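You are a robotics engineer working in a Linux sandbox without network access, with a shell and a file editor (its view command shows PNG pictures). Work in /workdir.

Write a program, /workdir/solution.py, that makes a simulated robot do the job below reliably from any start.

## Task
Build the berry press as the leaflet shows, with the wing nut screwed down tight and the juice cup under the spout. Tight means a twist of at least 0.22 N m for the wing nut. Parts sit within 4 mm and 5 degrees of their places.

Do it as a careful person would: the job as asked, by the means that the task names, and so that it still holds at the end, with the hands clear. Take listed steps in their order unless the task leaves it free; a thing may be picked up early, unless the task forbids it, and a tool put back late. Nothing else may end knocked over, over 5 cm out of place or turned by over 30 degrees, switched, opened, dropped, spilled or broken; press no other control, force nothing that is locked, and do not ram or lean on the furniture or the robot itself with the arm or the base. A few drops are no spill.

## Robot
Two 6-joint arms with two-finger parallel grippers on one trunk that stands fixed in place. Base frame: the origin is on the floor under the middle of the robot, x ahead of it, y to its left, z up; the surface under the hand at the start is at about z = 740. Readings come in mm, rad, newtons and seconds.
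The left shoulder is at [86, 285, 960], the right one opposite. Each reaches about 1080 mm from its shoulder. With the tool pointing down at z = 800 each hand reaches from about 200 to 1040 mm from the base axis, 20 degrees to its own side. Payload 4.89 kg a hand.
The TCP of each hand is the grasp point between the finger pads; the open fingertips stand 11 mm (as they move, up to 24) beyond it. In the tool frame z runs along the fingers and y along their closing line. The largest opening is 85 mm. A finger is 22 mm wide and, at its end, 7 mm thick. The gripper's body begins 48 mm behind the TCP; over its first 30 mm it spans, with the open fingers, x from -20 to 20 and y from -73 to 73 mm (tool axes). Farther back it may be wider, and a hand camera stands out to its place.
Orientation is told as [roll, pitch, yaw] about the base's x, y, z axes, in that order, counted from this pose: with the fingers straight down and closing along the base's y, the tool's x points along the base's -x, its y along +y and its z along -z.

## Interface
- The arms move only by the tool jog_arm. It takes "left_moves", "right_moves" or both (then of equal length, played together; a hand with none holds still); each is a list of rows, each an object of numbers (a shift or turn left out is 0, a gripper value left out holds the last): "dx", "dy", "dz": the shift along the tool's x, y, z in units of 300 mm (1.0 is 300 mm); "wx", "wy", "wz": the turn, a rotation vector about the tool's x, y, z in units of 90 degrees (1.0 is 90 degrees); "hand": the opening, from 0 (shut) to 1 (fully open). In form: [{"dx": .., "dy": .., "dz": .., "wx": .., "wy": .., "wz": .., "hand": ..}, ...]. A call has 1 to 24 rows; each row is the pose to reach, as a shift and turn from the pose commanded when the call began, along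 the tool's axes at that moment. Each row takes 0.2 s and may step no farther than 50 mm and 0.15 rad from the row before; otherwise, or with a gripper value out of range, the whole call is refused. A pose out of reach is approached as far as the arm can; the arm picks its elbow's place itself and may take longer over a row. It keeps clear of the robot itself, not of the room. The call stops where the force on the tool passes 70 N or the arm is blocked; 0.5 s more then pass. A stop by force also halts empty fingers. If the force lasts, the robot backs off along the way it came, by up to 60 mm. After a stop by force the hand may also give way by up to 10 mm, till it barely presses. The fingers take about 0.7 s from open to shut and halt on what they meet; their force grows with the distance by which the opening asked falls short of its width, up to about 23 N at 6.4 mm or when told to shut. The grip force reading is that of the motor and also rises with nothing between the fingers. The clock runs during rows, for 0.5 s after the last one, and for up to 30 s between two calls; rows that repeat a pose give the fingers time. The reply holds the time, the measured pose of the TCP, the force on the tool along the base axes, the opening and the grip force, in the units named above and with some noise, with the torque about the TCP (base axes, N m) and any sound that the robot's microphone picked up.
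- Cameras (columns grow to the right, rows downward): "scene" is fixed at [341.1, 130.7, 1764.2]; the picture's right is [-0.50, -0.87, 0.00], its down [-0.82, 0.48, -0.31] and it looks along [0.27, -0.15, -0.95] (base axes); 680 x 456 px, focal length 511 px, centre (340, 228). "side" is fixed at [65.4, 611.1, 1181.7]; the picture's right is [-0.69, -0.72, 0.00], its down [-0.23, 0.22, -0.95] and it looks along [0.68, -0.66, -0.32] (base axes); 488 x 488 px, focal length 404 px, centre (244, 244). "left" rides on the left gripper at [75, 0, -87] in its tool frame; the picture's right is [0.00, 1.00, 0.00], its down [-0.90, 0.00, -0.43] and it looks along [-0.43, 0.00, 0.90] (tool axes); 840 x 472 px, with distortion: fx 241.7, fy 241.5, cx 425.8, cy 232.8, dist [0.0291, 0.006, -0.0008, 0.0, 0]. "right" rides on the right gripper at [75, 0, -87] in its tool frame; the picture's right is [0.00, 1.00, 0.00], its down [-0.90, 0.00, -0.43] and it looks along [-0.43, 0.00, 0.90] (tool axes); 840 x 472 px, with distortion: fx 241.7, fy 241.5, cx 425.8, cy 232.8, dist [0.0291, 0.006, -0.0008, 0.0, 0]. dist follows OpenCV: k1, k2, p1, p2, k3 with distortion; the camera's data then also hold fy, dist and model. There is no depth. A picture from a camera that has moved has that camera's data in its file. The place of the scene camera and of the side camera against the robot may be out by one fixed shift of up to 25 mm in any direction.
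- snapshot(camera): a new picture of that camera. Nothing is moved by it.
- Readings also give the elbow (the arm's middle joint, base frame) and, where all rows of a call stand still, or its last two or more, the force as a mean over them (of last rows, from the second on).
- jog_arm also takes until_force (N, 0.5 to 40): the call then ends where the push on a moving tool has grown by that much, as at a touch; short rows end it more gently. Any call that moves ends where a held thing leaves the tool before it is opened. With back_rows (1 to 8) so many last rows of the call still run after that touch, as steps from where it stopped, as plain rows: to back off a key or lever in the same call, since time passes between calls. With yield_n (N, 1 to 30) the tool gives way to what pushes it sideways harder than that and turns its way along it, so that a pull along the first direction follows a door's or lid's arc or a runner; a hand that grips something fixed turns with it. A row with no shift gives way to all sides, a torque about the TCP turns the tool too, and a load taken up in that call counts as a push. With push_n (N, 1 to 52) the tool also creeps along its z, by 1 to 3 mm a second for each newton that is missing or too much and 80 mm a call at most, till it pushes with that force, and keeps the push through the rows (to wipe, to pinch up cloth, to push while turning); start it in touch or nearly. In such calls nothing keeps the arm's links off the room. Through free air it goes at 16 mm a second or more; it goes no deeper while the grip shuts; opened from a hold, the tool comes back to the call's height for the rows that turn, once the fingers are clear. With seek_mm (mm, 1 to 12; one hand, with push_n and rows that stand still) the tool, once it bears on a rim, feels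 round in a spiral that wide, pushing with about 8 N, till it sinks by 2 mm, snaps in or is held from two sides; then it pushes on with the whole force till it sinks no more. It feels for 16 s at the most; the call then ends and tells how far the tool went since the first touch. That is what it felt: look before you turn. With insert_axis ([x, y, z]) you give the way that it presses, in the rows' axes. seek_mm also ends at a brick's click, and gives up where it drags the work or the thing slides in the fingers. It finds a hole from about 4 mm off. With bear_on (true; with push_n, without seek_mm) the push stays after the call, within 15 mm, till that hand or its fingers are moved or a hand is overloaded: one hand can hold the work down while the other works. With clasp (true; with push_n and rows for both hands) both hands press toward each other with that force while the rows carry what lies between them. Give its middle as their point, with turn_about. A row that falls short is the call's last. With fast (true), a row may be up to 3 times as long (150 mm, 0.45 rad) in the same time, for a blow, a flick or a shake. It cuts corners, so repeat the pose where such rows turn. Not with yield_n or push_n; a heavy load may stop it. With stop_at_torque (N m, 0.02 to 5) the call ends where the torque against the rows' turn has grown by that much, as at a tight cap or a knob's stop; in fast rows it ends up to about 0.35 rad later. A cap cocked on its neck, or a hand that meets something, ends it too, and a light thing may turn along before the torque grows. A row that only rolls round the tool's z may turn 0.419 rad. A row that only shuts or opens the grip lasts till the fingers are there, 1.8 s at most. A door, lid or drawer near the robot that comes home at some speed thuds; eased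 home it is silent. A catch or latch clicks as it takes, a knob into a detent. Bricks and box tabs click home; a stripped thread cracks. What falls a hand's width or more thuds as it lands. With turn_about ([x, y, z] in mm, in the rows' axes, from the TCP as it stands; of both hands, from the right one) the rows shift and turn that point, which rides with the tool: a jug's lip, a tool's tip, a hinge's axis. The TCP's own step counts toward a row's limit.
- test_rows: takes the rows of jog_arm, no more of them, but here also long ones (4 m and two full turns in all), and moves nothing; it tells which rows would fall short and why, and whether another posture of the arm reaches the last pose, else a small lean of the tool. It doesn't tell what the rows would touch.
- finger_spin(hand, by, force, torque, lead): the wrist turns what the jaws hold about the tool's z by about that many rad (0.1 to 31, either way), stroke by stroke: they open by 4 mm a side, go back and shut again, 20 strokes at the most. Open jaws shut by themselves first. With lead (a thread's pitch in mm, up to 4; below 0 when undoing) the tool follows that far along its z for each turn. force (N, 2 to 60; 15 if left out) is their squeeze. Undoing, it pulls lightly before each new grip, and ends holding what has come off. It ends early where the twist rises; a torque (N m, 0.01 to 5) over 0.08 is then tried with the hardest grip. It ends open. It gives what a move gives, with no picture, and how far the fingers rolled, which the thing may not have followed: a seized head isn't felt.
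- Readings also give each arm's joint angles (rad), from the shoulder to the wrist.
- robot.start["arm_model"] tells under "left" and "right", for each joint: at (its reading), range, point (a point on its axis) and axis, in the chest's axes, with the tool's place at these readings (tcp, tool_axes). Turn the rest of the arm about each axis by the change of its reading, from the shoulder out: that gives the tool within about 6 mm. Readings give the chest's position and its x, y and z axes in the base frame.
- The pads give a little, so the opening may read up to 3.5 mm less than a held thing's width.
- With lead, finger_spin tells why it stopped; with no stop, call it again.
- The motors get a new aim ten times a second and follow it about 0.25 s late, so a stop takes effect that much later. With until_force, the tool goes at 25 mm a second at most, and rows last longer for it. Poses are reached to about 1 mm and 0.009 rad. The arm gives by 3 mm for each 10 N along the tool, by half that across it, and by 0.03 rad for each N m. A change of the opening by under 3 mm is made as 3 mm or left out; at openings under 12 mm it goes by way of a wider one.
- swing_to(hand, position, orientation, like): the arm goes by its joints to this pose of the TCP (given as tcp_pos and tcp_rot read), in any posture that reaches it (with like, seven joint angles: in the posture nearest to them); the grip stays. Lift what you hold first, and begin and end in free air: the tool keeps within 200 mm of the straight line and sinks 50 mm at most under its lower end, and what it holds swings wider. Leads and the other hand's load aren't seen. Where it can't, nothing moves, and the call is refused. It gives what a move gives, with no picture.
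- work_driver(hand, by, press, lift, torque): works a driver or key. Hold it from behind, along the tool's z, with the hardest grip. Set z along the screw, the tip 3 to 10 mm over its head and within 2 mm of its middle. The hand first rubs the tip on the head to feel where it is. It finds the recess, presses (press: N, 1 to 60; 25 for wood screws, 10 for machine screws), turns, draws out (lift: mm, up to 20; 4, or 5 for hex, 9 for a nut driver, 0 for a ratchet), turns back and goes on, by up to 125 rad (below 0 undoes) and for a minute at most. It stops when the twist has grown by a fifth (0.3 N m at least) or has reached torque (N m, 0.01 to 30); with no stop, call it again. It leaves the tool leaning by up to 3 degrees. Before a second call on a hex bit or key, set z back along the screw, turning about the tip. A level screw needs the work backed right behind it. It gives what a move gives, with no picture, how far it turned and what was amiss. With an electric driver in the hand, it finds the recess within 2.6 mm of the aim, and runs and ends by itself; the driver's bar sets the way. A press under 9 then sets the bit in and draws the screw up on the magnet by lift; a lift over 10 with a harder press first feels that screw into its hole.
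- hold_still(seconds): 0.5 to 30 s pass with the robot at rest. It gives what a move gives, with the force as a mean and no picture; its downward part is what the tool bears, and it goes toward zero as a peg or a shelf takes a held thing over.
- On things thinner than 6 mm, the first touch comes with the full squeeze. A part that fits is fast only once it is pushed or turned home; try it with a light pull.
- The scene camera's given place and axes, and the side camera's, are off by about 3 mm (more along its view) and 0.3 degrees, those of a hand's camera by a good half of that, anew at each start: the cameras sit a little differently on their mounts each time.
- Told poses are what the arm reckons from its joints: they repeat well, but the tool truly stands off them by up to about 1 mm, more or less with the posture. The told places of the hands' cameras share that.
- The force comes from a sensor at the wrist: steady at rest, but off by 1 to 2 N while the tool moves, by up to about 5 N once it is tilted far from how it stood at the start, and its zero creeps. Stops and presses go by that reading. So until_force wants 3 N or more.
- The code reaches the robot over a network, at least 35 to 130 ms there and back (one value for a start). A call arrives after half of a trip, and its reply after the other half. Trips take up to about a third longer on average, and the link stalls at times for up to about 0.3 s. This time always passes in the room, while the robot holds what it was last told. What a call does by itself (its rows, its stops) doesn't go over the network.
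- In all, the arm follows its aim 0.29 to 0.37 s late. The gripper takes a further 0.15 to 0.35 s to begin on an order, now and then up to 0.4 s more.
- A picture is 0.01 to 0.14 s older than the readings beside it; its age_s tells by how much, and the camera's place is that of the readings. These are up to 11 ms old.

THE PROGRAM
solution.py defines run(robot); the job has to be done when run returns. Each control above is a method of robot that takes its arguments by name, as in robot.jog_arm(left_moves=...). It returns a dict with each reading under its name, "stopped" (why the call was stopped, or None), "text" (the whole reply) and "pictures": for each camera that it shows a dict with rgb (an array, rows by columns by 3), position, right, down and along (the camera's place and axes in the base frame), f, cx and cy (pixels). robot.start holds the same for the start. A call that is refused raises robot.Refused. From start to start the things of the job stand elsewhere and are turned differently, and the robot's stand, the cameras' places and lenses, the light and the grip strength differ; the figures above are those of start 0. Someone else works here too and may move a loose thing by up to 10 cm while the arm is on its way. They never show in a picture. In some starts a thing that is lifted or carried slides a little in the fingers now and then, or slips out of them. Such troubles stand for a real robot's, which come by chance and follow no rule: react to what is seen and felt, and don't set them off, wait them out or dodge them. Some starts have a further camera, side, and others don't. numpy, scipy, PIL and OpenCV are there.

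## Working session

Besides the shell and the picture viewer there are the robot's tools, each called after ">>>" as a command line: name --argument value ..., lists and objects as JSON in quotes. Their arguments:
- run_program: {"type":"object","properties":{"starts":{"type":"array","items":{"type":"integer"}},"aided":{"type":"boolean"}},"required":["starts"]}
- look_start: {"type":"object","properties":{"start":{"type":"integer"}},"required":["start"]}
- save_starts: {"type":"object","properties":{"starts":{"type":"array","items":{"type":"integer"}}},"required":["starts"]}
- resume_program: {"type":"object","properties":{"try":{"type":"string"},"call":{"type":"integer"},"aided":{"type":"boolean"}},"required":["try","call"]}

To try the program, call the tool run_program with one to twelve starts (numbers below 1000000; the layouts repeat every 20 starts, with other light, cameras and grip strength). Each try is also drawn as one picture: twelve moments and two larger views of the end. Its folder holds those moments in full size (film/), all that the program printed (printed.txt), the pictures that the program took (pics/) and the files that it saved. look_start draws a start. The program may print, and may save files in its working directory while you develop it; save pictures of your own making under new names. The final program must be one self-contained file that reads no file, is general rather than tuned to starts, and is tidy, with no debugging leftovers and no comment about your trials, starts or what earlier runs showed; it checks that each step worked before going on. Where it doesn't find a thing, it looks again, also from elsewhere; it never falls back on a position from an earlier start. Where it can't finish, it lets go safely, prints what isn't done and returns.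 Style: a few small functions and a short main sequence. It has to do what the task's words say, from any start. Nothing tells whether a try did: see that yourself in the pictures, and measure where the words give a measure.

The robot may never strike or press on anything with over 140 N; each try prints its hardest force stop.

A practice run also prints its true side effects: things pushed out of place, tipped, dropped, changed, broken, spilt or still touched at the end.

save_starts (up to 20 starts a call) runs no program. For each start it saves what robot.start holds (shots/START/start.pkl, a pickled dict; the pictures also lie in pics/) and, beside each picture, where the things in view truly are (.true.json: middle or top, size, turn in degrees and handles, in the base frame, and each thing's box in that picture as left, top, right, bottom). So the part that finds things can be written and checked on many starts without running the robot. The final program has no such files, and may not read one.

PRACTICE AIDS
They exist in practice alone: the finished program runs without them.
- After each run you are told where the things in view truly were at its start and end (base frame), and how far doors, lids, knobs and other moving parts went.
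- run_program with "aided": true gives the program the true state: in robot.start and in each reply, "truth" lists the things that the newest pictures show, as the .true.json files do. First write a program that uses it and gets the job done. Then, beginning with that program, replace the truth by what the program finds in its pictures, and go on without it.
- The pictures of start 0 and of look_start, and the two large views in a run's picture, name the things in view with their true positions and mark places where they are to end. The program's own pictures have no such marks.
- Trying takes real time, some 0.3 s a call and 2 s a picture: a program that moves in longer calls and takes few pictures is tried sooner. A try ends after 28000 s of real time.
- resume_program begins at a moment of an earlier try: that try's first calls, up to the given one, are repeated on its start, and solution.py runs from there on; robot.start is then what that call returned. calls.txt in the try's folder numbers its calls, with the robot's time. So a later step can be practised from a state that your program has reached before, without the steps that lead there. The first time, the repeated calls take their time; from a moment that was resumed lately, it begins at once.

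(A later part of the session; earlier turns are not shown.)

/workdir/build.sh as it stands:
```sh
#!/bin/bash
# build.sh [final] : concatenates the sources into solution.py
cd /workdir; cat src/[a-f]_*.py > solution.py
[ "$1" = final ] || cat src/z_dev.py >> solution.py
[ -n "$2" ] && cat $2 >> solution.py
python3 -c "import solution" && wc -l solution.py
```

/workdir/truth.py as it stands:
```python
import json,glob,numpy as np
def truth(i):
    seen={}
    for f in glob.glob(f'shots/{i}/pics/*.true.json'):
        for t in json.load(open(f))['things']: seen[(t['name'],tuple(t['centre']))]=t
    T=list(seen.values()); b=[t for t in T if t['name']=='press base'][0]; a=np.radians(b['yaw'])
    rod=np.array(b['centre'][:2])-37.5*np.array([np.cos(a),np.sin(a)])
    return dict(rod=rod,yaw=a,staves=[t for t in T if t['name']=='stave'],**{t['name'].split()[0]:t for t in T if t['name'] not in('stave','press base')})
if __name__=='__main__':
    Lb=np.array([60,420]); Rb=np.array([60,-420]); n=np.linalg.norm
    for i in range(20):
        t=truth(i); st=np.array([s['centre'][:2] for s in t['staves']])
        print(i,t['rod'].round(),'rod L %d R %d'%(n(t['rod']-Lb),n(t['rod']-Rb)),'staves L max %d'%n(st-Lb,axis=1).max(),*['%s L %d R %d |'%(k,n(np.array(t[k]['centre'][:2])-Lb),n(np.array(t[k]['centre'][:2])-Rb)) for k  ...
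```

```bash
cd /workdir && cat src/e_right.py; cat t_mock.py
```

```text
# ---------------------------------------------------------------- standing a fallen part up
# The hand and the part are modelled as balls (x, y, z, radius), all else as convex solids.

Grip = namedtuple("Grip", "pose width cost")  # the hand's pose in a fallen part's frame
STAND, BED = (-90, -120, 0), (-135, -100, 0)  # open places by the press, to stand a part and to lay a stave
PLAY = 14  # how much wider than the part the jaws open


def solids(bench, parts=()):
    """What is in the hand's way, with these loose parts, as the planes of convex bodies; floors are set a little low."""
    press = [cylinder(81, -30, 4), cylinder(46, 0, 55), cylinder(95.5, 53, 75, 8), cylinder(71, 53, FLOOR),
             box((50, 30, 22)) + (100, 0, 51), box((100, 68, -30)) + (120, 0, 3)]
    bodies = [apply(bench.press, body) for body in press + bench.bodies]
    bodies += [box((4000, 4000, -200)) + (TABLE - 1.5) * UP, box((330, 300, -40)) + bench.place(0, -350, 10.5)]
    bodies += [apply(pose, cylinder(kind.foot, 0, kind.height - 2)) for kind, pose in parts]
    if bench.rack is not None:
        leaflet = apply(frame((190, -220, -12), (0, 0.42, 0)), box((200, 560, 330)) + (100, 0, 0))
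        wall = box((2000, 400, 1000)) + (0, 500, -20)
        rack = [leaflet, wall, box((220, 185, -40)) - 1.5 * UP] + [box((33, 21, 24)) + (x, y, 0) for x, y in SOCKETS]
        bodies += [apply(bench.rack, body) for body in rack + [box(STAVE) + (x, y, 0) for x, y in bench.sockets]]
    hulls = [np.unique(ConvexHull(body).equations.round(5), axis=0) for body in bodies]
    return np.array([np.resize(hull, (max(map(len, hulls)), 4)) for hull in hulls])


def gaps(world, balls, among=1):
    """How near each solid comes to the balls; with among=0, each ball to the solids."""
    return ((world[..., :3] @ balls[:, :3].T + world[..., 3:]).max(1) - balls[:, 3]).min(among)


def placed(pose, balls):
    return np.c_[apply(pose, balls[:, :3]), balls[:, 3]]


def hand_balls(width):
    """The gripper, opened to take this width, and its camera."""
    finger = ((3.5, 3.5, 7.5), (5, 12, 6), (8, 24, 3), (12, 38, 0), (15, 54, 0))
    half = [(x, (width + PLAY) / 2 + radius, z - fingertip(width), radius) for radius, z, out in finger for x in {-out, 0, out}]
    half += [(0, 20, 68, 21), (0, 50, 68, 21), (0, 20, 105, 40), (0, 0, 160, 48), (-92, 17, 73, 8), (-77, 0, 90, 25)]
    return np.vstack([half, np.multiply(half, (1, -1, 1, 1))])


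def part_balls(kind):
    radius = min(kind.foot, kind.height / 2)
    return np.array([(0, 0, z, radius) for z in np.linspace(-1, 1, 11) * (kind.height / 2 - radius)])


def girth(kind, pose):
    """How far the top of a lying part is from its axis."""
    return abs(pose[2, :2]) @ STAVE[:2] / 2 if kind is PLANK else kind.foot


def fallen_grips(kind, depths=(-4, -2.5, -1, 1, 4, 8, 13)):
    """The ways to hold a part: at various heights, slanted against its axis and more or less deep."""
    if kind is PLANK:
        holds = [(z, width, turn) for z in (45, 33, 17, 0) for width, turn in ((10, 0), (22, np.pi / 2))]
    else:
        holds = [(4 * (kind in (NUT, CUP)), 71 if kind is NUT else kind.width, np.pi / 2)]
    for (z, width, turn), slant, depth in product(holds, np.radians(np.arange(-90, 91, 6)), depths):
        sin, cos = abs(np.sin(slant)), np.cos(slant)
        if depth * sin + 11 * cos > 2 and (kind.height / 2 - z) * cos + depth < 42:
            pose = upright(z * UP, turn) @ frame(turn=(0, slant, 0)) @ frame((0, 0, fingertip(width) - depth))
            yield Grip(pose, width, 1.4 * max(8 - depth, 0) + 2 * abs(slant))


def equals(kind, pose):
    """The poses in which a part would look the same, each with a cost: it is rather not turned over."""
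    turns = (0, np.pi) if kind in (PLANK, NUT) else (0, 0.35, -0.35, np.pi, np.pi + 0.35, np.pi - 0.35)
    flips = (0, np.pi) if kind in (PLANK, SPACER) else (0,)
    return [(pose @ frame(turn=(flip, 0, 0)) @ upright((0, 0, 0), turn), 3 * flip) for flip in flips for turn in turns]


def destinations(bench, kind):
    """Where a fallen part may be put, each with a cost: upright, or else laid out handily in the open."""
    stands = [bench.place(*STAND)] + [pose[:3, 3] for pose in bench.vacated if kind is not PLANK]
    ends = [(upright(at + kind.height / 2 * UP, yaw), 0) for at in stands for yaw in np.arange(12) * np.pi / 6]
    beds = [bench.place(*BED)] if kind is PLANK else stands
    for at, yaw, roll in product(beds, (0, np.pi if kind is PLANK else -np.pi / 2), np.arange(4) * np.pi / 2):
        pose = lying(at, yaw) @ upright((0, 0, 0), roll)
        ends.append((shifted(pose, girth(kind, pose) * UP), 40))
    return ends


def hindrance(arm, world, hand, width):
    """How awkward a pose of the hand is, with the way to it; infinite if it cannot be had.

    Only on the last stretch, where the hand feels its way, may it come close enough to graze something.
    """
    if hand[2, 2] < 0.46 or not (arm.reaches(hand, 2.8) and arm.reaches(shifted(hand, 100 * UP), 2.8)):
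        return np.inf
    balls = np.vstack([placed(hand, hand_balls(width)), np.c_[arm.wrist(hand), (55, 55, 60)]])
    way = [back * hand[:3, 2] + rise * UP for back, rise in ((0, 0), (12, 0), (28, 0), (BACK, 0), (BACK, 35), (BACK, 80))]
    last, first = (gaps(world, np.vstack([balls + np.r_[step, 0] for step in part])) for part in (way[:2], way[2:]))
    if last.min() < -2 or first.min() < 2:
        return np.inf
    crowded = (7 - np.minimum(first, last)).clip(0).sum() + 25 * (2 - last).clip(0).sum()
    return crowded + 6 * norm(tilt_of(hand)) ** 2 + 2 * abs(yaw_of(hand) - arm.bearing(hand))


def holds(bench, world, kind, pose, choice):
    """The grips that can be had on a fallen part, as (cost, arm, grip, the part's pose as it takes it), best first."""
    options = [(grip.cost + extra + hindrance(arm, world, start @ grip.pose, grip.width), arm, grip, start)
               for grip, (start, extra), arm in product(choice, equals(kind, pose), (bench.left, bench.right))]
    return sorted((option for option in options if option[0] < np.inf), key=lambda option: option[0])


def plan_righting(bench, world, kind, pose):
    """The best arm and grip for a fallen part, its pose as that grip takes it, and where to put it; or None."""
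    ends, least, plan = destinations(bench, kind), np.inf, None
    for cost, arm, grip, start in holds(bench, world, kind, pose, fallen_grips(kind)):
        for end, extra in ends:
            if cost + extra < least:
                total = cost + extra + hindrance(arm, world, end @ grip.pose, grip.width)
                if total < least:
                    least, plan = total, (arm, grip, start, end)
    return plan


def bearings_on(kind, pose):
    """Poses of the shut fingers on top of a fallen part."""
    spots = np.multiply((-0.42, -0.25, 0, 0.25, 0.42) if kind is PLANK else [0], kind.height)
    for along, yaw, pitch in product(spots, np.arange(12) * np.pi / 6, (-1, -0.75, -0.4, 0, 0.4, 0.75, 1)):
        top = apply(pose, along * UP) + girth(kind, pose) * UP
        yield upright(top, yaw) @ frame(turn=(0, pitch, 0)) @ frame((-9 * np.sign(pitch), 0, fingertip(0)))


def plan_drag(bench, world, kind, pose):
    """The arm, the pose of its shut fingers on a fallen part, and the level shift that gets the part into the open."""
    body, choice, options = placed(pose, part_balls(kind)), list(fallen_grips(kind, [8]))[::2], []
    snug = np.minimum(gaps(world, body), 1) - 1.5
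    for far, way in product((24, 48, 80), np.arange(24) * np.pi / 12):
        shift = far * np.array([np.cos(way), np.sin(way), 0])
        if all((gaps(world, body + np.r_[share * shift, 0]) > snug).all() for share in np.linspace(0.1, 1, 10)):
            end = shifted(pose, shift)
            cost = min([hold[0] for hold in holds(bench, world, kind, end, choice)] + [80])
            options.append((cost + 0.08 * norm(end[:3, 3] - bench.place(*BED)) + 15 * misses(bench, end), shift))
    starts = [(arm, hand) for hand, arm in product(bearings_on(kind, pose), (bench.left, bench.right))
              if hindrance(arm, world, hand, -PLAY) < np.inf]
    for _, shift in sorted(options, key=lambda option: option[0]):
        costs = [sum(hindrance(arm, world, shifted(hand, share * shift), -PLAY) for share in (0, 0.3, 0.6, 1))
                 for arm, hand in starts]
        if min(costs, default=np.inf) < np.inf:
            return (*starts[np.argmin(costs)], shift)
    raise Trouble(f"no hand can get at the fallen {kind.name}")


def drag(bench, world, kind, pose):
    """Presses on a fallen part with the shut fingers, and draws it along."""
    arm, hand, shift = plan_drag(bench, world, kind, pose)
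    bench.use(arm)
    bench.travel(hand @ frame((0, 0, BACK)), 0, within=0.8)
    arm.move(hand @ frame((0, 0, 15)), within=0.8)
    if arm.feel(hand @ frame((0, 0, -6)), 4) and norm((arm.pose - hand)[:3, 3]) < 7:
        arm.follow(arm.path([shifted(arm.pose, shift)], 5), push_n=5)
    arm.back_off()


def take_fallen(bench, kind, pose, views, grip):
    """Closes the jaws on a fallen part; tells what the empty hand weighed."""
    arm, off = bench.arm, grip.pose @ frame((0, 0, BACK))
    bench.travel(pose @ off, grip.width + PLAY)
    pose = fit_fallen(views + [arm.look()], kind, pose, (2, 2, 1, 0.02, 0.02, 0.02))
    arm.move(pose @ off, within=0.8)
    tare = arm.weight
    try:
        if arm.feel(pose @ grip.pose, 5):
            if norm((arm.pose - pose @ grip.pose)[:3, 3]) > 5:
                raise Trouble(f"the fingers met something beside the fallen {kind.name}")
            arm.move(arm.pose @ frame((0, 0, 1)))
        arm.take(pose @ frame(-kind.height / 2 * UP), grip.width)
    except Trouble:
        arm.back_off()
        raise
    arm.load[1, 3] = 0
    return tare


def way_out(bench, world, kind):
    """The short shift that best frees the held part, so that it can be lifted."""
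    arm, middle = bench.arm, bench.arm.held @ frame(kind.height / 2 * UP)
    if abs(middle[2, 2]) > 0.85:
        return 30 * middle[:3, 2] * np.sign(middle[2, 2])
    balls = np.vstack([placed(middle, part_balls(kind)), placed(arm.pose, hand_balls(arm.width - PLAY))])

    def scraping(shift):
        way = [shift * far / norm(shift) for far in np.arange(4, norm(shift), 8)] + [shift + z * UP for z in range(4, 100, 8)]
        return sum((2 - gaps(world, balls + np.r_[step, 0])).clip(0).sum() for step in way) + 0.1 * norm(shift)

    return min((far * np.array([np.cos(way), np.sin(way), 0]) + rise * UP
                for far, way, rise in product((0, 20, 45, 75), np.arange(12) * np.pi / 6, (4, 15, 30))), key=scraping)


def stand_up(bench, kind, pose, views):
    """Takes up a fallen part and stands it in the open, or else lays it out for that; tells how it was left."""
    world = solids(bench, [(other, at) for other, at in bench.loose if apart(at, pose) > other.foot + 8])
    plan = plan_righting(bench, world, kind, pose) if misses(bench, pose) % 3 < 2 else None
    bench.misses.append(pose)
    if plan is None:
        drag(bench, world, kind, pose)
        raise Trouble(f"the fallen {kind.name} first had to be drawn into the open")
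    arm, grip, pose, end = plan
    bench.use(arm)
    tare = take_fallen(bench, kind, pose, views, grip)
    arm.feel(shifted(arm.pose, way_out(bench, world, kind)), 8)
    if arm.weight > tare + 3.2:
        arm.feel(arm.origin, 10)
        arm.release(grip.width + PLAY)
        arm.back_off()
        raise Trouble(f"the fallen {kind.name} is caught on something")
    bench.misses.pop()
    arm.origin = end @ frame(-kind.height / 2 * UP) @ inv(arm.load)
    set_down(bench, arm.origin)
    return arm.parted


def misses(bench, pose):
    """How often nothing could be taken at this place."""
    return sum(apart(pose, miss) < 20 for miss in bench.misses)


def locate_lying(bench, kind, seen):
    """Searches the views for a round part on its side, and looks at the likely ones from closer by."""
    finds = [(lying_score([view], kind, pose) - 0.06 * misses(bench, pose), view, pose)
             for view in seen for pose in find_lying(view, kind) if not bench.on_leaflet(pose)]
    for _, view, pose in sorted(finds, key=lambda find: -find[0])[:5]:
        bench.use(view.arm)
        views = [view]
        for y in (-45, 45):
            z = 940 if apart(pose, bench.press) > 270 else CLEAR
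            bench.travel(frame((pose[0, 3] + 25, pose[1, 3] + y, z)), 85)
            views.append(parts_in_view(bench)[0])
            pose = fit(views, fallen_shape(kind), pose, (20, 20, 6, 0.15, 0.15, 0.3), (5, 4, 3, 2, 1.5, 1.2))
        if lying_score(views, kind, pose) > (0.47 if kind is NUT else 0.6):
            return pose, views
    raise Trouble(f"no {kind.name} is in sight")


def hide_known(bench, view):
    """Marks the press and the staves that are where they belong."""
    view.hide(apply(bench.press, cylinder(97, 74, 76)), TABLE + 60)
    for body in bench.bodies[:1] + bench.bodies[2:]:
        view.hide(apply(bench.press, body + 0.15 * (body - body.mean(0)) * (1, 1, 0)), 9999)
    for x, y in bench.sockets:
        view.hide(apply(bench.rack, box(STAVE + (6, 6, -18)) + (x, y, 20)), 9999)


def stave_merit(bench, world, views, pose):
    """How well the views show a stave at this pose, its upper end above all, and how well it could rest there."""
    tops = [quality(view, stave_shape, pose @ frame(-STAVE[2] / 2 * UP)) for view in views]
    top = max(np.sum(tops) / (np.count_nonzero(tops) + 1) - 0.4, 0)
    air = gaps(world, placed(pose, part_balls(PLANK)), 0)
    sunk, afloat, on_tray = np.clip(-air - 1, 0, 7).mean(), max(air.min() - 8, 0), pose[1, 3] < bench.press[1, 3] - 185
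    return stave_scores(views, pose[None])[0] + top - 0.04 * sunk - 0.02 * afloat - 0.3 * on_tray


def locate_stave(bench):
    """Looks from all round the press for a stave that is neither in the press nor in the rack."""
    bench.use(bench.left)
    locate_rack(bench)
    views, jitter = [], 20 * np.sin(2.4 * len(bench.misses))
    for x, y, yaw in ((70, 290, 0), (-60, 270, 0), (-40, 130, 0), (-75, 0, 0), (-60, -130, 0), (75, -150, 0),
                      (110, -150, -1.5), (130, 20, -1.5), (120, 180, -1.5), (0, 85, -1.5)):
        bench.travel(upright(bench.place(x, y + jitter, CLEAR - TABLE), yaw), 85)
        views.append(bench.arm.look())
        hide_known(bench, views[-1])
    world = solids(bench)
    finds = [(stave_merit(bench, world, views, pose), pose) for pose in find_fallen(views, bench.place(0, 110, 0))]
    finds = [(merit - 0.06 * misses(bench, pose), pose) for merit, pose in finds if merit > 0.42]
    if not finds:
        raise Trouble("the fallen stave is not in sight")
    return max(finds, key=lambda find: find[0])[1], views


def regain_stave(bench):
    """Stands a fallen stave up, hovers over it and tells how it stands."""
    for _ in range(2):
        pose, views = locate_stave(bench)
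        for socket in set(SOCKETS) - set(bench.sockets):
            if pose[2, 2] > 0.98 and apart(bench.rack @ frame((*socket, 0)), pose) < 7:
                bench.sockets.insert(0, socket)
                return racked_stave(bench)
        pose = stand_up(bench, PLANK, pose, views)
        if pose[2, 2] > 0.5:
            bench.use(bench.left)
            pose = upright((*pose[:2, 3], TABLE), wrap(yaw_of(pose), np.pi))
            bench.travel(over_stave(pose), 28)
            pose = see_stave(bench.arm.look(), pose, 8, 0.45)
            if pose is not None:
                return pose
    raise Trouble("the fallen stave does not stay upright")


"""kinematic dry run with perfect vision: catches code errors, row limits, reach and rod clearance"""
exec(open('t_lib.py').read())
from truth import truth
class Mock:
    class Refused(Exception): pass
    def __init__(s,i):
        s.start=pickle.load(open(f'shots/{i}/start.pkl','rb')); T=truth(i); s.t=0; s.calls=0; s.pics=0; s.worst=(99,None)
        s.pose={n:frame(s.start[n+'_tcp_pos']) for n in('left','right')}; s.w={'left':85,'right':85}; s.tw=0; s.rolls=0
        s.press=upright((*T['rod'],740),T['yaw']); s.rack=upright((*np.mean([t['centre'][:2] for t in T['staves']],0),752))
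        rng=np.random.default_rng(i); P=[[HOOP,frame((*T['hoop']['centre'][:2],752))],[BOARD,frame((*T['pressing']['centre'][:2],752))]]
        for k in(SPACER,SPACER,SPACER,WASHER,NUT,CUP):
            while True:
                p=upright((T['rod'][0]+rng.uniform(-170,120),T['rod'][1]-rng.uniform(290,560),752),rng.uniform(-3,3))
                if all(apart(p,q)>k.radius+o.radius+15 for o,q in P): break
            P.append([k,p])
        s.parts=P; s.held=None
    def reply(s):
        r={'stopped':None,'time':s.t}
        for n,p in s.pose.items():
            r[n+'_tcp_pos']=p[:3,3].round(1); r[n+'_tcp_rot']=Rotation.from_matrix(p[:3,:3]).as_euler('xyz').round(3); r[n+'_grip_width']=s.w[n]; r[n+'_ft_torque']=[0,0,s.tw]; r[n+'_wrist_force']=[0,0,0]
        return r
    def jog_arm(s,left_moves=None,right_moves=None,**k):
        n='left' if left_moves else 'right'; rows=left_moves or right_moves; assert len(rows)<=24
        p0=prev=s.pose[n]; arm=getattr(B,n); stop=None
        for r in rows:
            v=np.array([r[a] for a in('dx','dy','dz','wx','wy','wz')])*[-300,300,-300,-np.pi/2,np.pi/2,-np.pi/2]; p=p0@frame(v[:3],v[3:]); h=inv(prev)@p
            assert norm(h[:3,3])<50 and (angle_of(h)<.15 or (not v[:5].any() and angle_of(h)<.419)),(norm(h[:3,3]),angle_of(h))
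            assert arm.stretch(p)<813,arm.stretch(p); assert abs(wrap(yaw_of(p)-arm.bearing(p)))<2.8
            if 'hand' in r:
                assert 0<=r['hand']<=1
                if r['hand']>0:
                    s.w[n]=r['hand']*85
                    if s.held is not None and s.held[2]==n:
                        s.held[0][1]=p@s.held[1]; s.held[0][1][2,3]=752 if apart(s.held[0][1],s.press)>170 else 900; s.held=None
                else:
                    near=[q for q in s.parts if apart(q[1],p)<(70 if q[0] is HOOP else 15) and abs(q[1][2,3]-p[2,3])<60]
                    s.w[n]=near[0][0].width if near else 25 if p[2,3]>960 else 10
                    if near: s.held=(near[0],inv(p)@near[0][1],n)
            for a in np.linspace(0,1,6):
                q=shifted(p,(prev[:3,3]-p[:3,3])*a); w=s.w[n]/2; t=fingertip(s.w[n])
                pts=apply(q,[(x,sg*y,z) for x in(-11,0,11) for sg in(-1,1) for y,z in((w,-t),(w+8,-t),(w+15,22-t))]+[(x,y,65) for x in(-100,-55) for y in(-25,0,25)])
                d=np.maximum(norm(pts[:,:2]-s.press[:2,3],axis=1)-6,pts[:,2]-976).min()
                if d<s.worst[0] and s.w[n]!=25: s.worst=(round(d,1),STEP[0])
            prev=p
        s.pose[n]=p; s.t+=.2*len(rows)+.65+(1 if len(rows)==1 else 0); s.calls+=1
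        if 'stop_at_torque' in k:
            s.rolls+=1
            if s.rolls>12: stop='torque'
        elif s.rolls>12 and not k and len(rows)==2 and abs(rows[0]['wz'])>.01 and rows[0]['dz']==0: s.tw+=.04
        return {**s.reply(),'stopped':stop}
class V:
    def __init__(s,arm): s.arm=arm; s.cover=None; s.tool=arm.pose; R.pics+=1; R.t+=.4
    def hide(s,*a): pass
Arm.look=lambda arm:V(arm)
def fit(views,shape,pose,*a,**k): return pose
def slide(view,shape,pose,*a): return pose
def quality(view,shape,pose,*a):
    if shape is press_shape: return 1-abs(wrap(yaw_of(pose)-yaw_of(R.press)))
    return 1-(0.001*abs(pose[2,3]-WANT[0]) if WANT[0] else 0)
WANT=[0]
def find_press(v): return R.press
def find_rack(v,s): return R.rack
def find_parts(v): return [(k,p) for k,p in R.parts if p[2,3]<800 and abs(p[0,3]-v.tool[0,3]+40)<130 and abs(p[1,3]-v.tool[1,3])<250]
def find_again(vs,k,p): return p
def check_load(b,k): R.pics+=1
def see_held_stave(v,p): return p
def see_stave(v,p,*a): return p
_tv=Bench.travel
def _travel(s,*a,**k):
    if sys._getframe(1).f_code.co_name=="carry": print("   high carry",STEP[0],fp(s.arm.held))
    return _tv(s,*a,**k)
Bench.travel=_travel
def settle(vs,k,p): return p
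def likeness(v,k,p): return 1
_cr=crowding
def crowding(view,points,obstacles): return 0
_st=stacked
def stacked(b,k,seat): WANT[0]=740+seat; r=_st(b,k,seat); WANT[0]=0; return r
_B=Bench
def Bench(r):
    global B; B=_B(r); return B
_ach=achieve; STEP=[0]
def achieve(b,do,*a): STEP[0]=do.__name__+str([getattr(x,'name',x) for x in a[1:]]); return _ach(b,do,*a)
for i in map(int,sys.argv[1:]):
    R=Mock(i); t0=time.time(); run(R); print(i,'sim %.0f calls %d pics %d cpu %.1f'%(R.t,R.calls,R.pics,time.time()-t0),R.worst)
```

```bash
cd /workdir && cp -r src src_029 && ./build.sh && time python3 t_mock.py 0 12 2>&1 | tail -20
```

```text
1761 solution.py
The press is built.
0 sim 834 calls 381 pics 107 cpu 2.1 (np.float64(12.5), "stack['washer', 202]")
The press is built.
12 sim 846 calls 383 pics 107 cpu 2.4 (np.float64(12.8), "stack['washer', 202]")
real	0m4.790s
user	0m4.960s
sys	0m0.036s
```

>>> run_program --starts '[124,125,126,127,128,129,130,131,132,133,134,135]'

```text
start 124: the program ran to its end; ended at 997 s after 530 calls; force stops 0; side effects: none; picture: runs/029_start124/film.png
truly, at the start (base frame, mm): press base middle [766.0, 57.0, 858.0], turned -89.0 degrees; stave middle [687.0, 408.0, 807.0], turned -90.0 degrees; stave middle [687.0, 362.0, 807.0], turned -90.0 degrees; stave middle [687.0, 317.0, 807.0], turned -90.0 degrees; stave middle [687.0, 272.0, 807.0], turned -90.0 degrees; stave middle [762.0, 408.0, 807.0], turned -90.0 degrees; stave middle [762.0, 362.0, 807.0], turned -90.0 degrees; stave middle [762.0, 317.0, 807.0], turned -90.0 degrees; stave middle [762.0, 272.0, 807.0], turned -90.0 degrees; stave middle [837.0, 408.0, 807.0], turned -90.0 degrees; stave middle [837.0, 362.0, 807.0], turned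 -90.0 degrees; stave middle [837.0, 317.0, 807.0], turned -90.0 degrees; stave middle [837.0, 272.0, 807.0], turned -90.0 degrees; hoop middle [834.0, -180.0, 761.0], turned -90.0 degrees; pressing board middle [639.0, -171.0, 769.0], turned 21.0 degrees; spacer block middle [877.0, -302.0, 766.0], turned -90.0 degrees
truly, at the end (base frame, mm): press base middle [766.0, 57.0, 858.0], turned -89.0 degrees; stave middle [794.0, 47.0, 857.0], turned -59.0 degrees; stave middle [710.0, 93.0, 857.0], turned -179.0 degrees; stave middle [814.0, 123.0, 857.0], turned -150.0 degrees; stave middle [765.0, 150.0, 857.0], turned -89.0 degrees; stave middle [738.0, 45.0, 857.0], turned -119.0 degrees; stave middle [814.0, 67.0, 857.0], turned -29.0 degrees; stave middle [717.0, 121.0, 857.0], turned -29.0 degrees; stave middle [793.0, 143.0, 857.0], turned -120.0 degrees; stave middle [766.0, 38.0, 857.0], turned -89.0 degrees; stave middle [717.0, 65.0, 857.0], turned -150.0 degrees; stave middle [821.0, 95.0, 857.0], turned -178.0 degrees; stave middle [737.0, 142.0, 857.0], turned -59.0 degrees; hoop middle [766.0, 94.0, 905.0], turned -71.0 degrees; pressing board middle [765.0, 94.0, 841.0], turned 22.0 degrees; spacer block middle [765.0, 93.0, 928.0], turned -72.0 degrees
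621 Trouble: the spacer is no longer where it was seen
997 The press is built.
sim 996.9 real 2027

start 125: the program ran to its end; ended at 932 s after 511 calls; force stops 0; side effects: none; picture: runs/029_start125/film.png
truly, at the start (base frame, mm): press base middle [597.0, 54.0, 858.0], turned -89.0 degrees; stave middle [549.0, 407.0, 807.0], turned -88.0 degrees; stave middle [551.0, 362.0, 807.0], turned -88.0 degrees; stave middle [552.0, 317.0, 807.0], turned -88.0 degrees; stave middle [554.0, 273.0, 807.0], turned -88.0 degrees; stave middle [624.0, 410.0, 807.0], turned -88.0 degrees; stave middle [625.0, 365.0, 807.0], turned -88.0 degrees; stave middle [627.0, 320.0, 807.0], turned -88.0 degrees; stave middle [629.0, 275.0, 807.0], turned -88.0 degrees; stave middle [699.0, 413.0, 807.0], turned -88.0 degrees; stave middle [700.0, 368.0, 807.0], turned -88.0 degrees; stave middle [702.0, 323.0, 807.0], turned -88.0 degrees; stave middle [703.0, 278.0, 807.0], turned -88.0 degrees; hoop middle [684.0, -180.0, 761.0], turned -90.0 degrees; pressing board middle [547.0, -162.0, 769.0], turned -90.0 degrees; spacer block middle [597.0, -375.0, 754.0], turned -109.0 degrees
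truly, at the end (base frame, mm): press base middle [597.0, 54.0, 858.0], turned -89.0 degrees; stave middle [625.0, 43.0, 857.0], turned -60.0 degrees; stave middle [541.0, 90.0, 857.0], turned -179.0 degrees; stave middle [644.0, 120.0, 857.0], turned -149.0 degrees; stave middle [595.0, 147.0, 857.0], turned -89.0 degrees; stave middle [569.0, 42.0, 857.0], turned -120.0 degrees; stave middle [644.0, 64.0, 857.0], turned -29.0 degrees; stave middle [548.0, 118.0, 857.0], turned -30.0 degrees; stave middle [623.0, 140.0, 857.0], turned -120.0 degrees; stave middle [597.0, 35.0, 857.0], turned -90.0 degrees; stave middle [548.0, 62.0, 857.0], turned -149.0 degrees; stave middle [652.0, 92.0, 857.0], turned -179.0 degrees; stave middle [568.0, 139.0, 857.0], turned -59.0 degrees; hoop middle [597.0, 91.0, 906.0], turned -62.0 degrees; pressing board middle [597.0, 91.0, 841.0], turned -76.0 degrees; spacer block middle [597.0, 92.0, 900.0], turned -104.0 degrees
932 The press is built.
sim 932.3 real 1906

start 126: the program ran to its end; ended at 977 s after 559 calls; force stops 0; side effects: none; picture: runs/029_start126/film.png
truly, at the start (base frame, mm): press base middle [649.0, 111.0, 858.0], turned -94.0 degrees; stave middle [537.0, 458.0, 807.0], turned -90.0 degrees; stave middle [537.0, 413.0, 807.0], turned -90.0 degrees; stave middle [537.0, 368.0, 807.0], turned -90.0 degrees; stave middle [537.0, 323.0, 807.0], turned -90.0 degrees; stave middle [612.0, 458.0, 807.0], turned -90.0 degrees; stave middle [612.0, 413.0, 807.0], turned -90.0 degrees; stave middle [612.0, 368.0, 807.0], turned -90.0 degrees; stave middle [612.0, 323.0, 807.0], turned -90.0 degrees; stave middle [687.0, 458.0, 807.0], turned -90.0 degrees; stave middle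 [687.0, 413.0, 807.0], turned -90.0 degrees; stave middle [687.0, 368.0, 807.0], turned -90.0 degrees; stave middle [687.0, 323.0, 807.0], turned -90.0 degrees; hoop middle [685.0, -138.0, 761.0], turned -90.0 degrees; pressing board middle [548.0, -120.0, 769.0], turned -90.0 degrees; spacer block middle [756.0, -247.0, 766.0], turned -100.0 degrees
truly, at the end (base frame, mm): press base middle [649.0, 111.0, 858.0], turned -93.0 degrees; stave middle [676.0, 99.0, 857.0], turned -63.0 degrees; stave middle [595.0, 152.0, 857.0], turned -3.0 degrees; stave middle [701.0, 174.0, 857.0], turned -154.0 degrees; stave middle [654.0, 205.0, 857.0], turned -94.0 degrees; stave middle [620.0, 102.0, 857.0], turned -123.0 degrees; stave middle [696.0, 119.0, 857.0], turned -34.0 degrees; stave middle [605.0, 180.0, 857.0], turned -33.0 degrees; stave middle [681.0, 195.0, 857.0], turned -124.0 degrees; stave middle [647.0, 93.0, 857.0], turned -93.0 degrees; stave middle [601.0, 124.0, 857.0], turned -154.0 degrees; stave middle [707.0, 145.0, 857.0], turned -3.0 degrees; stave middle [626.0, 199.0, 857.0], turned -63.0 degrees; hoop middle [650.0, 149.0, 906.0], turned -76.0 degrees; pressing board middle [651.0, 150.0, 841.0], turned -70.0 degrees; spacer block middle [651.0, 149.0, 928.0], turned -63.0 degrees
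524 Trouble: the part slipped out of the fingers
977 The press is built.
sim 976.6 real 2089

start 127: the program ran to its end; ended at 946 s after 523 calls; force stops 0; side effects: none; picture: runs/029_start127/film.png
truly, at the start (base frame, mm): press base middle [771.0, 73.0, 858.0], turned -94.0 degrees; stave middle [698.0, 406.0, 807.0], turned -90.0 degrees; stave middle [698.0, 361.0, 807.0], turned -90.0 degrees; stave middle [698.0, 316.0, 807.0], turned -90.0 degrees; stave middle [697.0, 271.0, 807.0], turned -90.0 degrees; stave middle [773.0, 406.0, 807.0], turned -90.0 degrees; stave middle [773.0, 361.0, 807.0], turned -90.0 degrees; stave middle [773.0, 316.0, 807.0], turned -90.0 degrees; stave middle [772.0, 271.0, 807.0], turned -90.0 degrees; stave middle [848.0, 406.0, 807.0], turned -90.0 degrees; stave middle [848.0, 361.0, 807.0], turned -90.0 degrees; stave middle [848.0, 316.0, 807.0], turned -90.0 degrees; stave middle [847.0, 271.0, 807.0], turned -90.0 degrees; hoop middle [963.0, -234.0, 757.0], turned -177.0 degrees; pressing board middle [697.0, -162.0, 769.0], turned -90.0 degrees; spacer block middle [715.0, -285.0, 766.0], turned 37.0 degrees
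truly, at the end (base frame, mm): press base middle [772.0, 72.0, 858.0], turned -94.0 degrees; stave middle [799.0, 60.0, 857.0], turned -64.0 degrees; stave middle [720.0, 114.0, 857.0], turned -4.0 degrees; stave middle [825.0, 134.0, 857.0], turned -155.0 degrees; stave middle [779.0, 166.0, 857.0], turned -94.0 degrees; stave middle [743.0, 64.0, 857.0], turned -125.0 degrees; stave middle [821.0, 78.0, 857.0], turned -34.0 degrees; stave middle [729.0, 141.0, 857.0], turned -34.0 degrees; stave middle [806.0, 156.0, 857.0], turned -124.0 degrees; stave middle [770.0, 54.0, 857.0], turned -95.0 degrees; stave middle [725.0, 86.0, 857.0], turned -154.0 degrees; stave middle [831.0, 105.0, 857.0], turned -4.0 degrees; stave middle [750.0, 160.0, 857.0], turned -64.0 degrees; hoop middle [776.0, 110.0, 906.0], turned -142.0 degrees; pressing board middle [774.0, 110.0, 841.0], turned -69.0 degrees; spacer block middle [776.0, 110.0, 900.0], turned 61.0 degrees
577 Trouble: the spacer is no longer where it was seen
946 The press is built.
sim 946.2 real 1955

start 128: the program ran to its end; ended at 1158 s after 611 calls; force stops 0; side effects: none; picture: runs/029_start128/film.png
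truly, at the start (base frame, mm): press base middle [717.0, 79.0, 858.0], turned -77.0 degrees; stave middle [639.0, 409.0, 807.0], turned -88.0 degrees; stave middle [641.0, 364.0, 807.0], turned -88.0 degrees; stave middle [642.0, 319.0, 807.0], turned -88.0 degrees; stave middle [643.0, 274.0, 807.0], turned -88.0 degrees; stave middle [714.0, 411.0, 807.0], turned -88.0 degrees; stave middle [716.0, 366.0, 807.0], turned -88.0 degrees; stave middle [717.0, 321.0, 807.0], turned -88.0 degrees; stave middle [718.0, 276.0, 807.0], turned -88.0 degrees; stave middle [789.0, 413.0, 807.0], turned -88.0 degrees; stave middle [791.0, 368.0, 807.0], turned -88.0 degrees; stave middle [792.0, 324.0, 807.0], turned -88.0 degrees; stave middle [793.0, 279.0, 807.0], turned -88.0 degrees; hoop middle [784.0, -180.0, 761.0], turned -90.0 degrees; pressing board middle [647.0, -162.0, 769.0], turned -90.0 degrees; spacer block middle [764.0, -390.0, 754.0], turned -17.0 degrees
truly, at the end (base frame, mm): press base middle [718.0, 78.0, 858.0], turned -78.0 degrees; stave middle [747.0, 73.0, 857.0], turned 132.0 degrees; stave middle [656.0, 103.0, 857.0], turned -168.0 degrees; stave middle [753.0, 151.0, 857.0], turned -138.0 degrees; stave middle [700.0, 169.0, 857.0], turned -78.0 degrees; stave middle [693.0, 61.0, 857.0], turned -108.0 degrees; stave middle [764.0, 97.0, 857.0], turned -18.0 degrees; stave middle [659.0, 132.0, 857.0], turned -18.0 degrees; stave middle [729.0, 167.0, 857.0], turned -108.0 degrees; stave middle [722.0, 60.0, 857.0], turned -78.0 degrees; stave middle [669.0, 77.0, 857.0], turned -138.0 degrees; stave middle [765.0, 125.0, 857.0], turned -168.0 degrees; stave middle [674.0, 156.0, 857.0], turned -49.0 degrees; hoop middle [711.0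, 114.0, 906.0], turned -66.0 degrees; pressing board middle [712.0, 115.0, 841.0], turned -84.0 degrees; spacer block middle [712.0, 114.0, 900.0], turned -2.0 degrees
384 Trouble: the part slipped out of the fingers
1158 The press is built.
sim 1158.0 real 2333

start 129: the program ran to its end; ended at 916 s after 517 calls; force stops 0; side effects: none; picture: runs/029_start129/film.png
truly, at the start (base frame, mm): press base middle [784.0, 122.0, 858.0], turned -97.0 degrees; stave middle [737.0, 458.0, 807.0], turned -90.0 degrees; stave middle [737.0, 413.0, 807.0], turned -90.0 degrees; stave middle [737.0, 368.0, 807.0], turned -90.0 degrees; stave middle [737.0, 323.0, 807.0], turned -90.0 degrees; stave middle [812.0, 458.0, 807.0], turned -90.0 degrees; stave middle [812.0, 413.0, 807.0], turned -90.0 degrees; stave middle [812.0, 368.0, 807.0], turned -90.0 degrees; stave middle [812.0, 323.0, 807.0], turned -90.0 degrees; stave middle [887.0, 458.0, 807.0], turned -90.0 degrees; stave middle [887.0, 413.0, 807.0], turned -90.0 degrees; stave middle [887.0, 368.0, 807.0], turned -90.0 degrees; stave middle [887.0, 323.0, 807.0], turned -90.0 degrees; hoop middle [884.0, -130.0, 761.0], turned -90.0 degrees; pressing board middle [747.0, -112.0, 769.0], turned -90.0 degrees; spacer block middle [907.0, -324.0, 754.0], turned 152.0 degrees
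truly, at the end (base frame, mm): press base middle [784.0, 122.0, 858.0], turned -97.0 degrees; stave middle [810.0, 108.0, 857.0], turned -67.0 degrees; stave middle [733.0, 166.0, 857.0], turned -7.0 degrees; stave middle [840.0, 181.0, 857.0], turned -157.0 degrees; stave middle [795.0, 215.0, 857.0], turned -97.0 degrees; stave middle [755.0, 115.0, 857.0], turned -127.0 degrees; stave middle [833.0, 126.0, 857.0], turned -38.0 degrees; stave middle [744.0, 192.0, 857.0], turned -37.0 degrees; stave middle [822.0, 204.0, 857.0], turned -127.0 degrees; stave middle [781.0, 104.0, 857.0], turned -97.0 degrees; stave middle [737.0, 137.0, 857.0], turned -158.0 degrees; stave middle [844.0, 152.0, 857.0], turned -7.0 degrees; stave middle [767.0, 210.0, 857.0], turned -67.0 degrees; hoop middle [788.0, 159.0, 906.0], turned -66.0 degrees; pressing board middle [788.0, 158.0, 841.0], turned -82.0 degrees; spacer block middle [787.0, 159.0, 872.0], turned -124.0 degrees
916 The press is built.
sim 916.2 real 1928

start 130: the program ran to its end; ended at 912 s after 519 calls; force stops 0; side effects: none; picture: runs/029_start130/film.png
truly, at the start (base frame, mm): press base middle [606.0, 114.0, 858.0], turned -81.0 degrees; stave middle [547.0, 464.0, 807.0], turned -92.0 degrees; stave middle [546.0, 419.0, 807.0], turned -92.0 degrees; stave middle [544.0, 374.0, 807.0], turned -92.0 degrees; stave middle [543.0, 329.0, 807.0], turned -92.0 degrees; stave middle [622.0, 462.0, 807.0], turned -92.0 degrees; stave middle [621.0, 417.0, 807.0], turned -92.0 degrees; stave middle [619.0, 372.0, 807.0], turned -92.0 degrees; stave middle [618.0, 327.0, 807.0], turned -92.0 degrees; stave middle [697.0, 459.0, 807.0], turned -92.0 degrees; stave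 middle [696.0, 414.0, 807.0], turned -92.0 degrees; stave middle [694.0, 369.0, 807.0], turned -92.0 degrees; stave middle [693.0, 324.0, 807.0], turned -92.0 degrees; hoop middle [711.0, -123.0, 761.0], turned -173.0 degrees; pressing board middle [547.0, -112.0, 769.0], turned -90.0 degrees; spacer block middle [754.0, -248.0, 766.0], turned 141.0 degrees
truly, at the end (base frame, mm): press base middle [606.0, 114.0, 858.0], turned -81.0 degrees; stave middle [635.0, 108.0, 857.0], turned -51.0 degrees; stave middle [545.0, 141.0, 857.0], turned -171.0 degrees; stave middle [643.0, 186.0, 857.0], turned -141.0 degrees; stave middle [591.0, 206.0, 857.0], turned -81.0 degrees; stave middle [580.0, 98.0, 857.0], turned -111.0 degrees; stave middle [651.0, 131.0, 857.0], turned -21.0 degrees; stave middle [547.0, 170.0, 857.0], turned -21.0 degrees; stave middle [619.0, 203.0, 857.0], turned -111.0 degrees; stave middle [609.0, 95.0, 857.0], turned -81.0 degrees; stave middle [556.0, 115.0, 857.0], turned -140.0 degrees; stave middle [655.0, 160.0, 857.0], turned -171.0 degrees; stave middle [564.0, 194.0, 857.0], turned -51.0 degrees; hoop middle [599.0, 151.0, 906.0], turned -157.0 degrees; pressing board middle [601.0, 150.0, 841.0], turned -73.0 degrees; spacer block middle [599.0, 150.0, 872.0], turned 174.0 degrees
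912 The press is built.
sim 912.3 real 1880

start 131: the program ran to its end; ended at 883 s after 516 calls; force stops 0; side effects: none; picture: runs/029_start131/film.png
truly, at the start (base frame, mm): press base middle [674.0, 182.0, 858.0], turned -86.0 degrees; stave middle [637.0, 508.0, 807.0], turned -90.0 degrees; stave middle [637.0, 463.0, 807.0], turned -90.0 degrees; stave middle [637.0, 418.0, 807.0], turned -90.0 degrees; stave middle [637.0, 373.0, 807.0], turned -90.0 degrees; stave middle [712.0, 508.0, 807.0], turned -90.0 degrees; stave middle [712.0, 463.0, 807.0], turned -90.0 degrees; stave middle [712.0, 418.0, 807.0], turned -90.0 degrees; stave middle [712.0, 373.0, 807.0], turned -90.0 degrees; stave middle [787.0, 508.0, 807.0], turned -90.0 degrees; stave middle [787.0, 463.0, 807.0], turned -90.0 degrees; stave middle [787.0, 418.0, 807.0], turned -90.0 degrees; stave middle [787.0, 373.0, 807.0], turned -90.0 degrees; hoop middle [784.0, -80.0, 761.0], turned -90.0 degrees; pressing board middle [647.0, -62.0, 769.0], turned -90.0 degrees; spacer block middle [564.0, -159.0, 766.0], turned -87.0 degrees
truly, at the end (base frame, mm): press base middle [674.0, 182.0, 858.0], turned -86.0 degrees; stave middle [702.0, 173.0, 857.0], turned -56.0 degrees; stave middle [616.0, 215.0, 857.0], turned -175.0 degrees; stave middle [718.0, 250.0, 857.0], turned -146.0 degrees; stave middle [668.0, 275.0, 857.0], turned -86.0 degrees; stave middle [647.0, 169.0, 857.0], turned -116.0 degrees; stave middle [722.0, 194.0, 857.0], turned -27.0 degrees; stave middle [621.0, 244.0, 857.0], turned -27.0 degrees; stave middle [696.0, 269.0, 857.0], turned -116.0 degrees; stave middle [675.0, 163.0, 857.0], turned -86.0 degrees; stave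 middle [625.0, 187.0, 857.0], turned -146.0 degrees; stave middle [727.0, 223.0, 857.0], turned -176.0 degrees; stave middle [641.0, 265.0, 857.0], turned -57.0 degrees; hoop middle [671.0, 220.0, 906.0], turned -73.0 degrees; pressing board middle [672.0, 218.0, 841.0], turned -74.0 degrees; spacer block middle [672.0, 218.0, 928.0], turned -70.0 degrees
883 The press is built.
sim 883.1 real 1883

start 132: the program ran to its end; ended at 1514 s after 806 calls; force stops 0; side effects: none; picture: runs/029_start132/film.png
truly, at the start (base frame, mm): press base middle [860.0, 70.0, 858.0], turned -77.0 degrees; stave middle [782.0, 409.0, 807.0], turned -89.0 degrees; stave middle [783.0, 364.0, 807.0], turned -89.0 degrees; stave middle [784.0, 319.0, 807.0], turned -89.0 degrees; stave middle [786.0, 274.0, 807.0], turned -89.0 degrees; stave middle [857.0, 411.0, 807.0], turned -89.0 degrees; stave middle [858.0, 366.0, 807.0], turned -89.0 degrees; stave middle [859.0, 321.0, 807.0], turned -89.0 degrees; stave middle [861.0, 276.0, 807.0], turned -89.0 degrees; stave middle [932.0, 413.0, 807.0], turned -89.0 degrees; stave middle [933.0, 368.0, 807.0], turned -89.0 degrees; stave middle [934.0, 323.0, 807.0], turned -89.0 degrees; stave middle [935.0, 278.0, 807.0], turned -89.0 degrees; hoop middle [934.0, -180.0, 761.0], turned -90.0 degrees; pressing board middle [797.0, -162.0, 769.0], turned -90.0 degrees; spacer block middle [977.0, -302.0, 766.0], turned -90.0 degrees
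truly, at the end (base frame, mm): press base middle [858.0, 74.0, 858.0], turned -76.0 degrees; stave middle [887.0, 71.0, 857.0], turned -44.0 degrees; stave middle [794.0, 97.0, 857.0], turned -166.0 degrees; stave middle [888.0, 150.0, 857.0], turned -136.0 degrees; stave middle [834.0, 165.0, 857.0], turned -76.0 degrees; stave middle [833.0, 57.0, 857.0], turned -106.0 degrees; stave middle [902.0, 96.0, 857.0], turned -16.0 degrees; stave middle [795.0, 126.0, 857.0], turned -16.0 degrees; stave middle [863.0, 164.0, 857.0], turned -106.0 degrees; stave middle [862.0, 57.0, 857.0], turned -75.0 degrees; stave middle [809.0, 72.0, 857.0], turned -136.0 degrees; stave middle [902.0, 124.0, 857.0], turned -166.0 degrees; stave middle [809.0, 150.0, 857.0], turned -46.0 degrees; hoop middle [850.0, 112.0, 905.0], turned -69.0 degrees; pressing board middle [847.0, 111.0, 841.0], turned -70.0 degrees; spacer block middle [847.0, 112.0, 928.0], turned -56.0 degrees
421 Trouble: the stave does not go in
605 Trouble: the stave does not go in
688 Trouble: the jaws closed to 37.9 mm instead of 22 mm
758 Trouble: the jaws closed to 37.9 mm instead of 22 mm
1514 The press is built.
sim 1514.0 real 3119

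start 133: the program ran to its end; ended at 905 s after 524 calls; force stops 0; side effects: none; picture: runs/029_start133/film.png
truly, at the start (base frame, mm): press base middle [741.0, 32.0, 858.0], turned -82.0 degrees; stave middle [687.0, 358.0, 807.0], turned -90.0 degrees; stave middle [687.0, 312.0, 807.0], turned -90.0 degrees; stave middle [687.0, 268.0, 807.0], turned -90.0 degrees; stave middle [687.0, 223.0, 807.0], turned -90.0 degrees; stave middle [762.0, 358.0, 807.0], turned -90.0 degrees; stave middle [762.0, 312.0, 807.0], turned -90.0 degrees; stave middle [762.0, 268.0, 807.0], turned -90.0 degrees; stave middle [762.0, 223.0, 807.0], turned -90.0 degrees; stave middle [837.0, 358.0, 807.0], turned -90.0 degrees; stave middle [837.0, 312.0, 807.0], turned -90.0 degrees; stave middle [837.0, 268.0, 807.0], turned -90.0 degrees; stave middle [837.0, 223.0, 807.0], turned -90.0 degrees; hoop middle [834.0, -230.0, 761.0], turned -90.0 degrees; pressing board middle [697.0, -212.0, 769.0], turned -90.0 degrees; spacer block middle [903.0, -386.0, 766.0], turned 57.0 degrees
truly, at the end (base frame, mm): press base middle [741.0, 32.0, 858.0], turned -82.0 degrees; stave middle [770.0, 25.0, 857.0], turned -52.0 degrees; stave middle [680.0, 62.0, 857.0], turned -172.0 degrees; stave middle [780.0, 104.0, 857.0], turned -142.0 degrees; stave middle [728.0, 124.0, 857.0], turned -82.0 degrees; stave middle [714.0, 17.0, 857.0], turned -112.0 degrees; stave middle [787.0, 48.0, 857.0], turned -22.0 degrees; stave middle [684.0, 90.0, 857.0], turned -22.0 degrees; stave middle [757.0, 121.0, 857.0], turned -112.0 degrees; stave middle [743.0, 14.0, 857.0], turned -82.0 degrees; stave middle [691.0, 35.0, 857.0], turned -143.0 degrees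; stave middle [791.0, 76.0, 857.0], turned -172.0 degrees; stave middle [701.0, 113.0, 857.0], turned -53.0 degrees; hoop middle [735.0, 69.0, 905.0], turned -69.0 degrees; pressing board middle [734.0, 70.0, 841.0], turned -68.0 degrees; spacer block middle [735.0, 68.0, 928.0], turned 93.0 degrees
905 The press is built.
sim 905.4 real 1977

start 134: the program ran to its end; ended at 957 s after 527 calls; force stops 0; side effects: none; picture: runs/029_start134/film.png
truly, at the start (base frame, mm): press base middle [639.0, 53.0, 858.0], turned -89.0 degrees; stave middle [587.0, 408.0, 807.0], turned -90.0 degrees; stave middle [587.0, 362.0, 807.0], turned -90.0 degrees; stave middle [587.0, 317.0, 807.0], turned -90.0 degrees; stave middle [587.0, 272.0, 807.0], turned -90.0 degrees; stave middle [662.0, 408.0, 807.0], turned -90.0 degrees; stave middle [662.0, 362.0, 807.0], turned -90.0 degrees; stave middle [662.0, 317.0, 807.0], turned -90.0 degrees; stave middle [662.0, 272.0, 807.0], turned -90.0 degrees; stave middle [737.0, 408.0, 807.0], turned -90.0 degrees; stave middle [737.0, 362.0, 807.0], turned -90.0 degrees; stave middle [737.0, 317.0, 807.0], turned -90.0 degrees; stave middle [737.0, 272.0, 807.0], turned -90.0 degrees; hoop middle [758.0, -172.0, 761.0], turned 85.0 degrees; pressing board middle [597.0, -162.0, 769.0], turned -90.0 degrees; spacer block middle [806.0, -330.0, 766.0], turned -179.0 degrees
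truly, at the end (base frame, mm): press base middle [639.0, 53.0, 858.0], turned -89.0 degrees; stave middle [667.0, 43.0, 857.0], turned -59.0 degrees; stave middle [582.0, 90.0, 857.0], turned -179.0 degrees; stave middle [686.0, 120.0, 857.0], turned -149.0 degrees; stave middle [637.0, 147.0, 857.0], turned -89.0 degrees; stave middle [611.0, 42.0, 857.0], turned -119.0 degrees; stave middle [686.0, 64.0, 857.0], turned -29.0 degrees; stave middle [589.0, 117.0, 857.0], turned -29.0 degrees; stave middle [665.0, 140.0, 857.0], turned -119.0 degrees; stave middle [639.0, 35.0, 857.0], turned -89.0 degrees; stave middle [590.0, 61.0, 857.0], turned -149.0 degrees; stave middle [694.0, 92.0, 857.0], turned -179.0 degrees; stave middle [609.0, 138.0, 857.0], turned -59.0 degrees; hoop middle [638.0, 90.0, 906.0], turned 111.0 degrees; pressing board middle [638.0, 91.0, 841.0], turned -78.0 degrees; spacer block middle [638.0, 91.0, 928.0], turned -138.0 degrees
500 Trouble: the spacer is no longer where it was seen
957 The press is built.
sim 957.0 real 1998

start 135: the program ran to its end; ended at 1018 s after 546 calls; force stops 0; side effects: none; picture: runs/029_start135/film.png
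truly, at the start (base frame, mm): press base middle [827.0, 145.0, 858.0], turned -92.0 degrees; stave middle [737.0, 458.0, 807.0], turned -90.0 degrees; stave middle [737.0, 413.0, 807.0], turned -90.0 degrees; stave middle [737.0, 368.0, 807.0], turned -90.0 degrees; stave middle [737.0, 323.0, 807.0], turned -90.0 degrees; stave middle [812.0, 458.0, 807.0], turned -90.0 degrees; stave middle [812.0, 413.0, 807.0], turned -90.0 degrees; stave middle [812.0, 368.0, 807.0], turned -90.0 degrees; stave middle [812.0, 323.0, 807.0], turned -90.0 degrees; stave middle [887.0, 458.0, 807.0], turned -90.0 degrees; stave middle [887.0, 413.0, 807.0], turned -90.0 degrees; stave middle [887.0, 368.0, 807.0], turned -90.0 degrees; stave middle [887.0, 323.0, 807.0], turned -90.0 degrees; hoop middle [889.0, -141.0, 761.0], turned -90.0 degrees; pressing board middle [747.0, -112.0, 769.0], turned -90.0 degrees; spacer block middle [695.0, -312.0, 760.0], turned 131.0 degrees
truly, at the end (base frame, mm): press base middle [826.0, 145.0, 858.0], turned -92.0 degrees; stave middle [854.0, 133.0, 857.0], turned -62.0 degrees; stave middle [772.0, 184.0, 857.0], turned -2.0 degrees; stave middle [877.0, 209.0, 857.0], turned -152.0 degrees; stave middle [829.0, 238.0, 857.0], turned -92.0 degrees; stave middle [798.0, 135.0, 857.0], turned -122.0 degrees; stave middle [876.0, 153.0, 857.0], turned -32.0 degrees; stave middle [780.0, 212.0, 857.0], turned -32.0 degrees; stave middle [857.0, 230.0, 857.0], turned -122.0 degrees; stave middle [826.0, 127.0, 857.0], turned -92.0 degrees; stave middle [778.0, 156.0, 857.0], turned -152.0 degrees; stave middle [884.0, 180.0, 857.0], turned -2.0 degrees; stave middle [801.0, 231.0, 857.0], turned -62.0 degrees; hoop middle [828.0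, 182.0, 905.0], turned -16.0 degrees; pressing board middle [828.0, 183.0, 841.0], turned -62.0 degrees; spacer block middle [828.0, 181.0, 900.0], turned 74.0 degrees
474 Trouble: the hoop is no longer where it was seen
1018 The press is built.
sim 1017.5 real 2238
```

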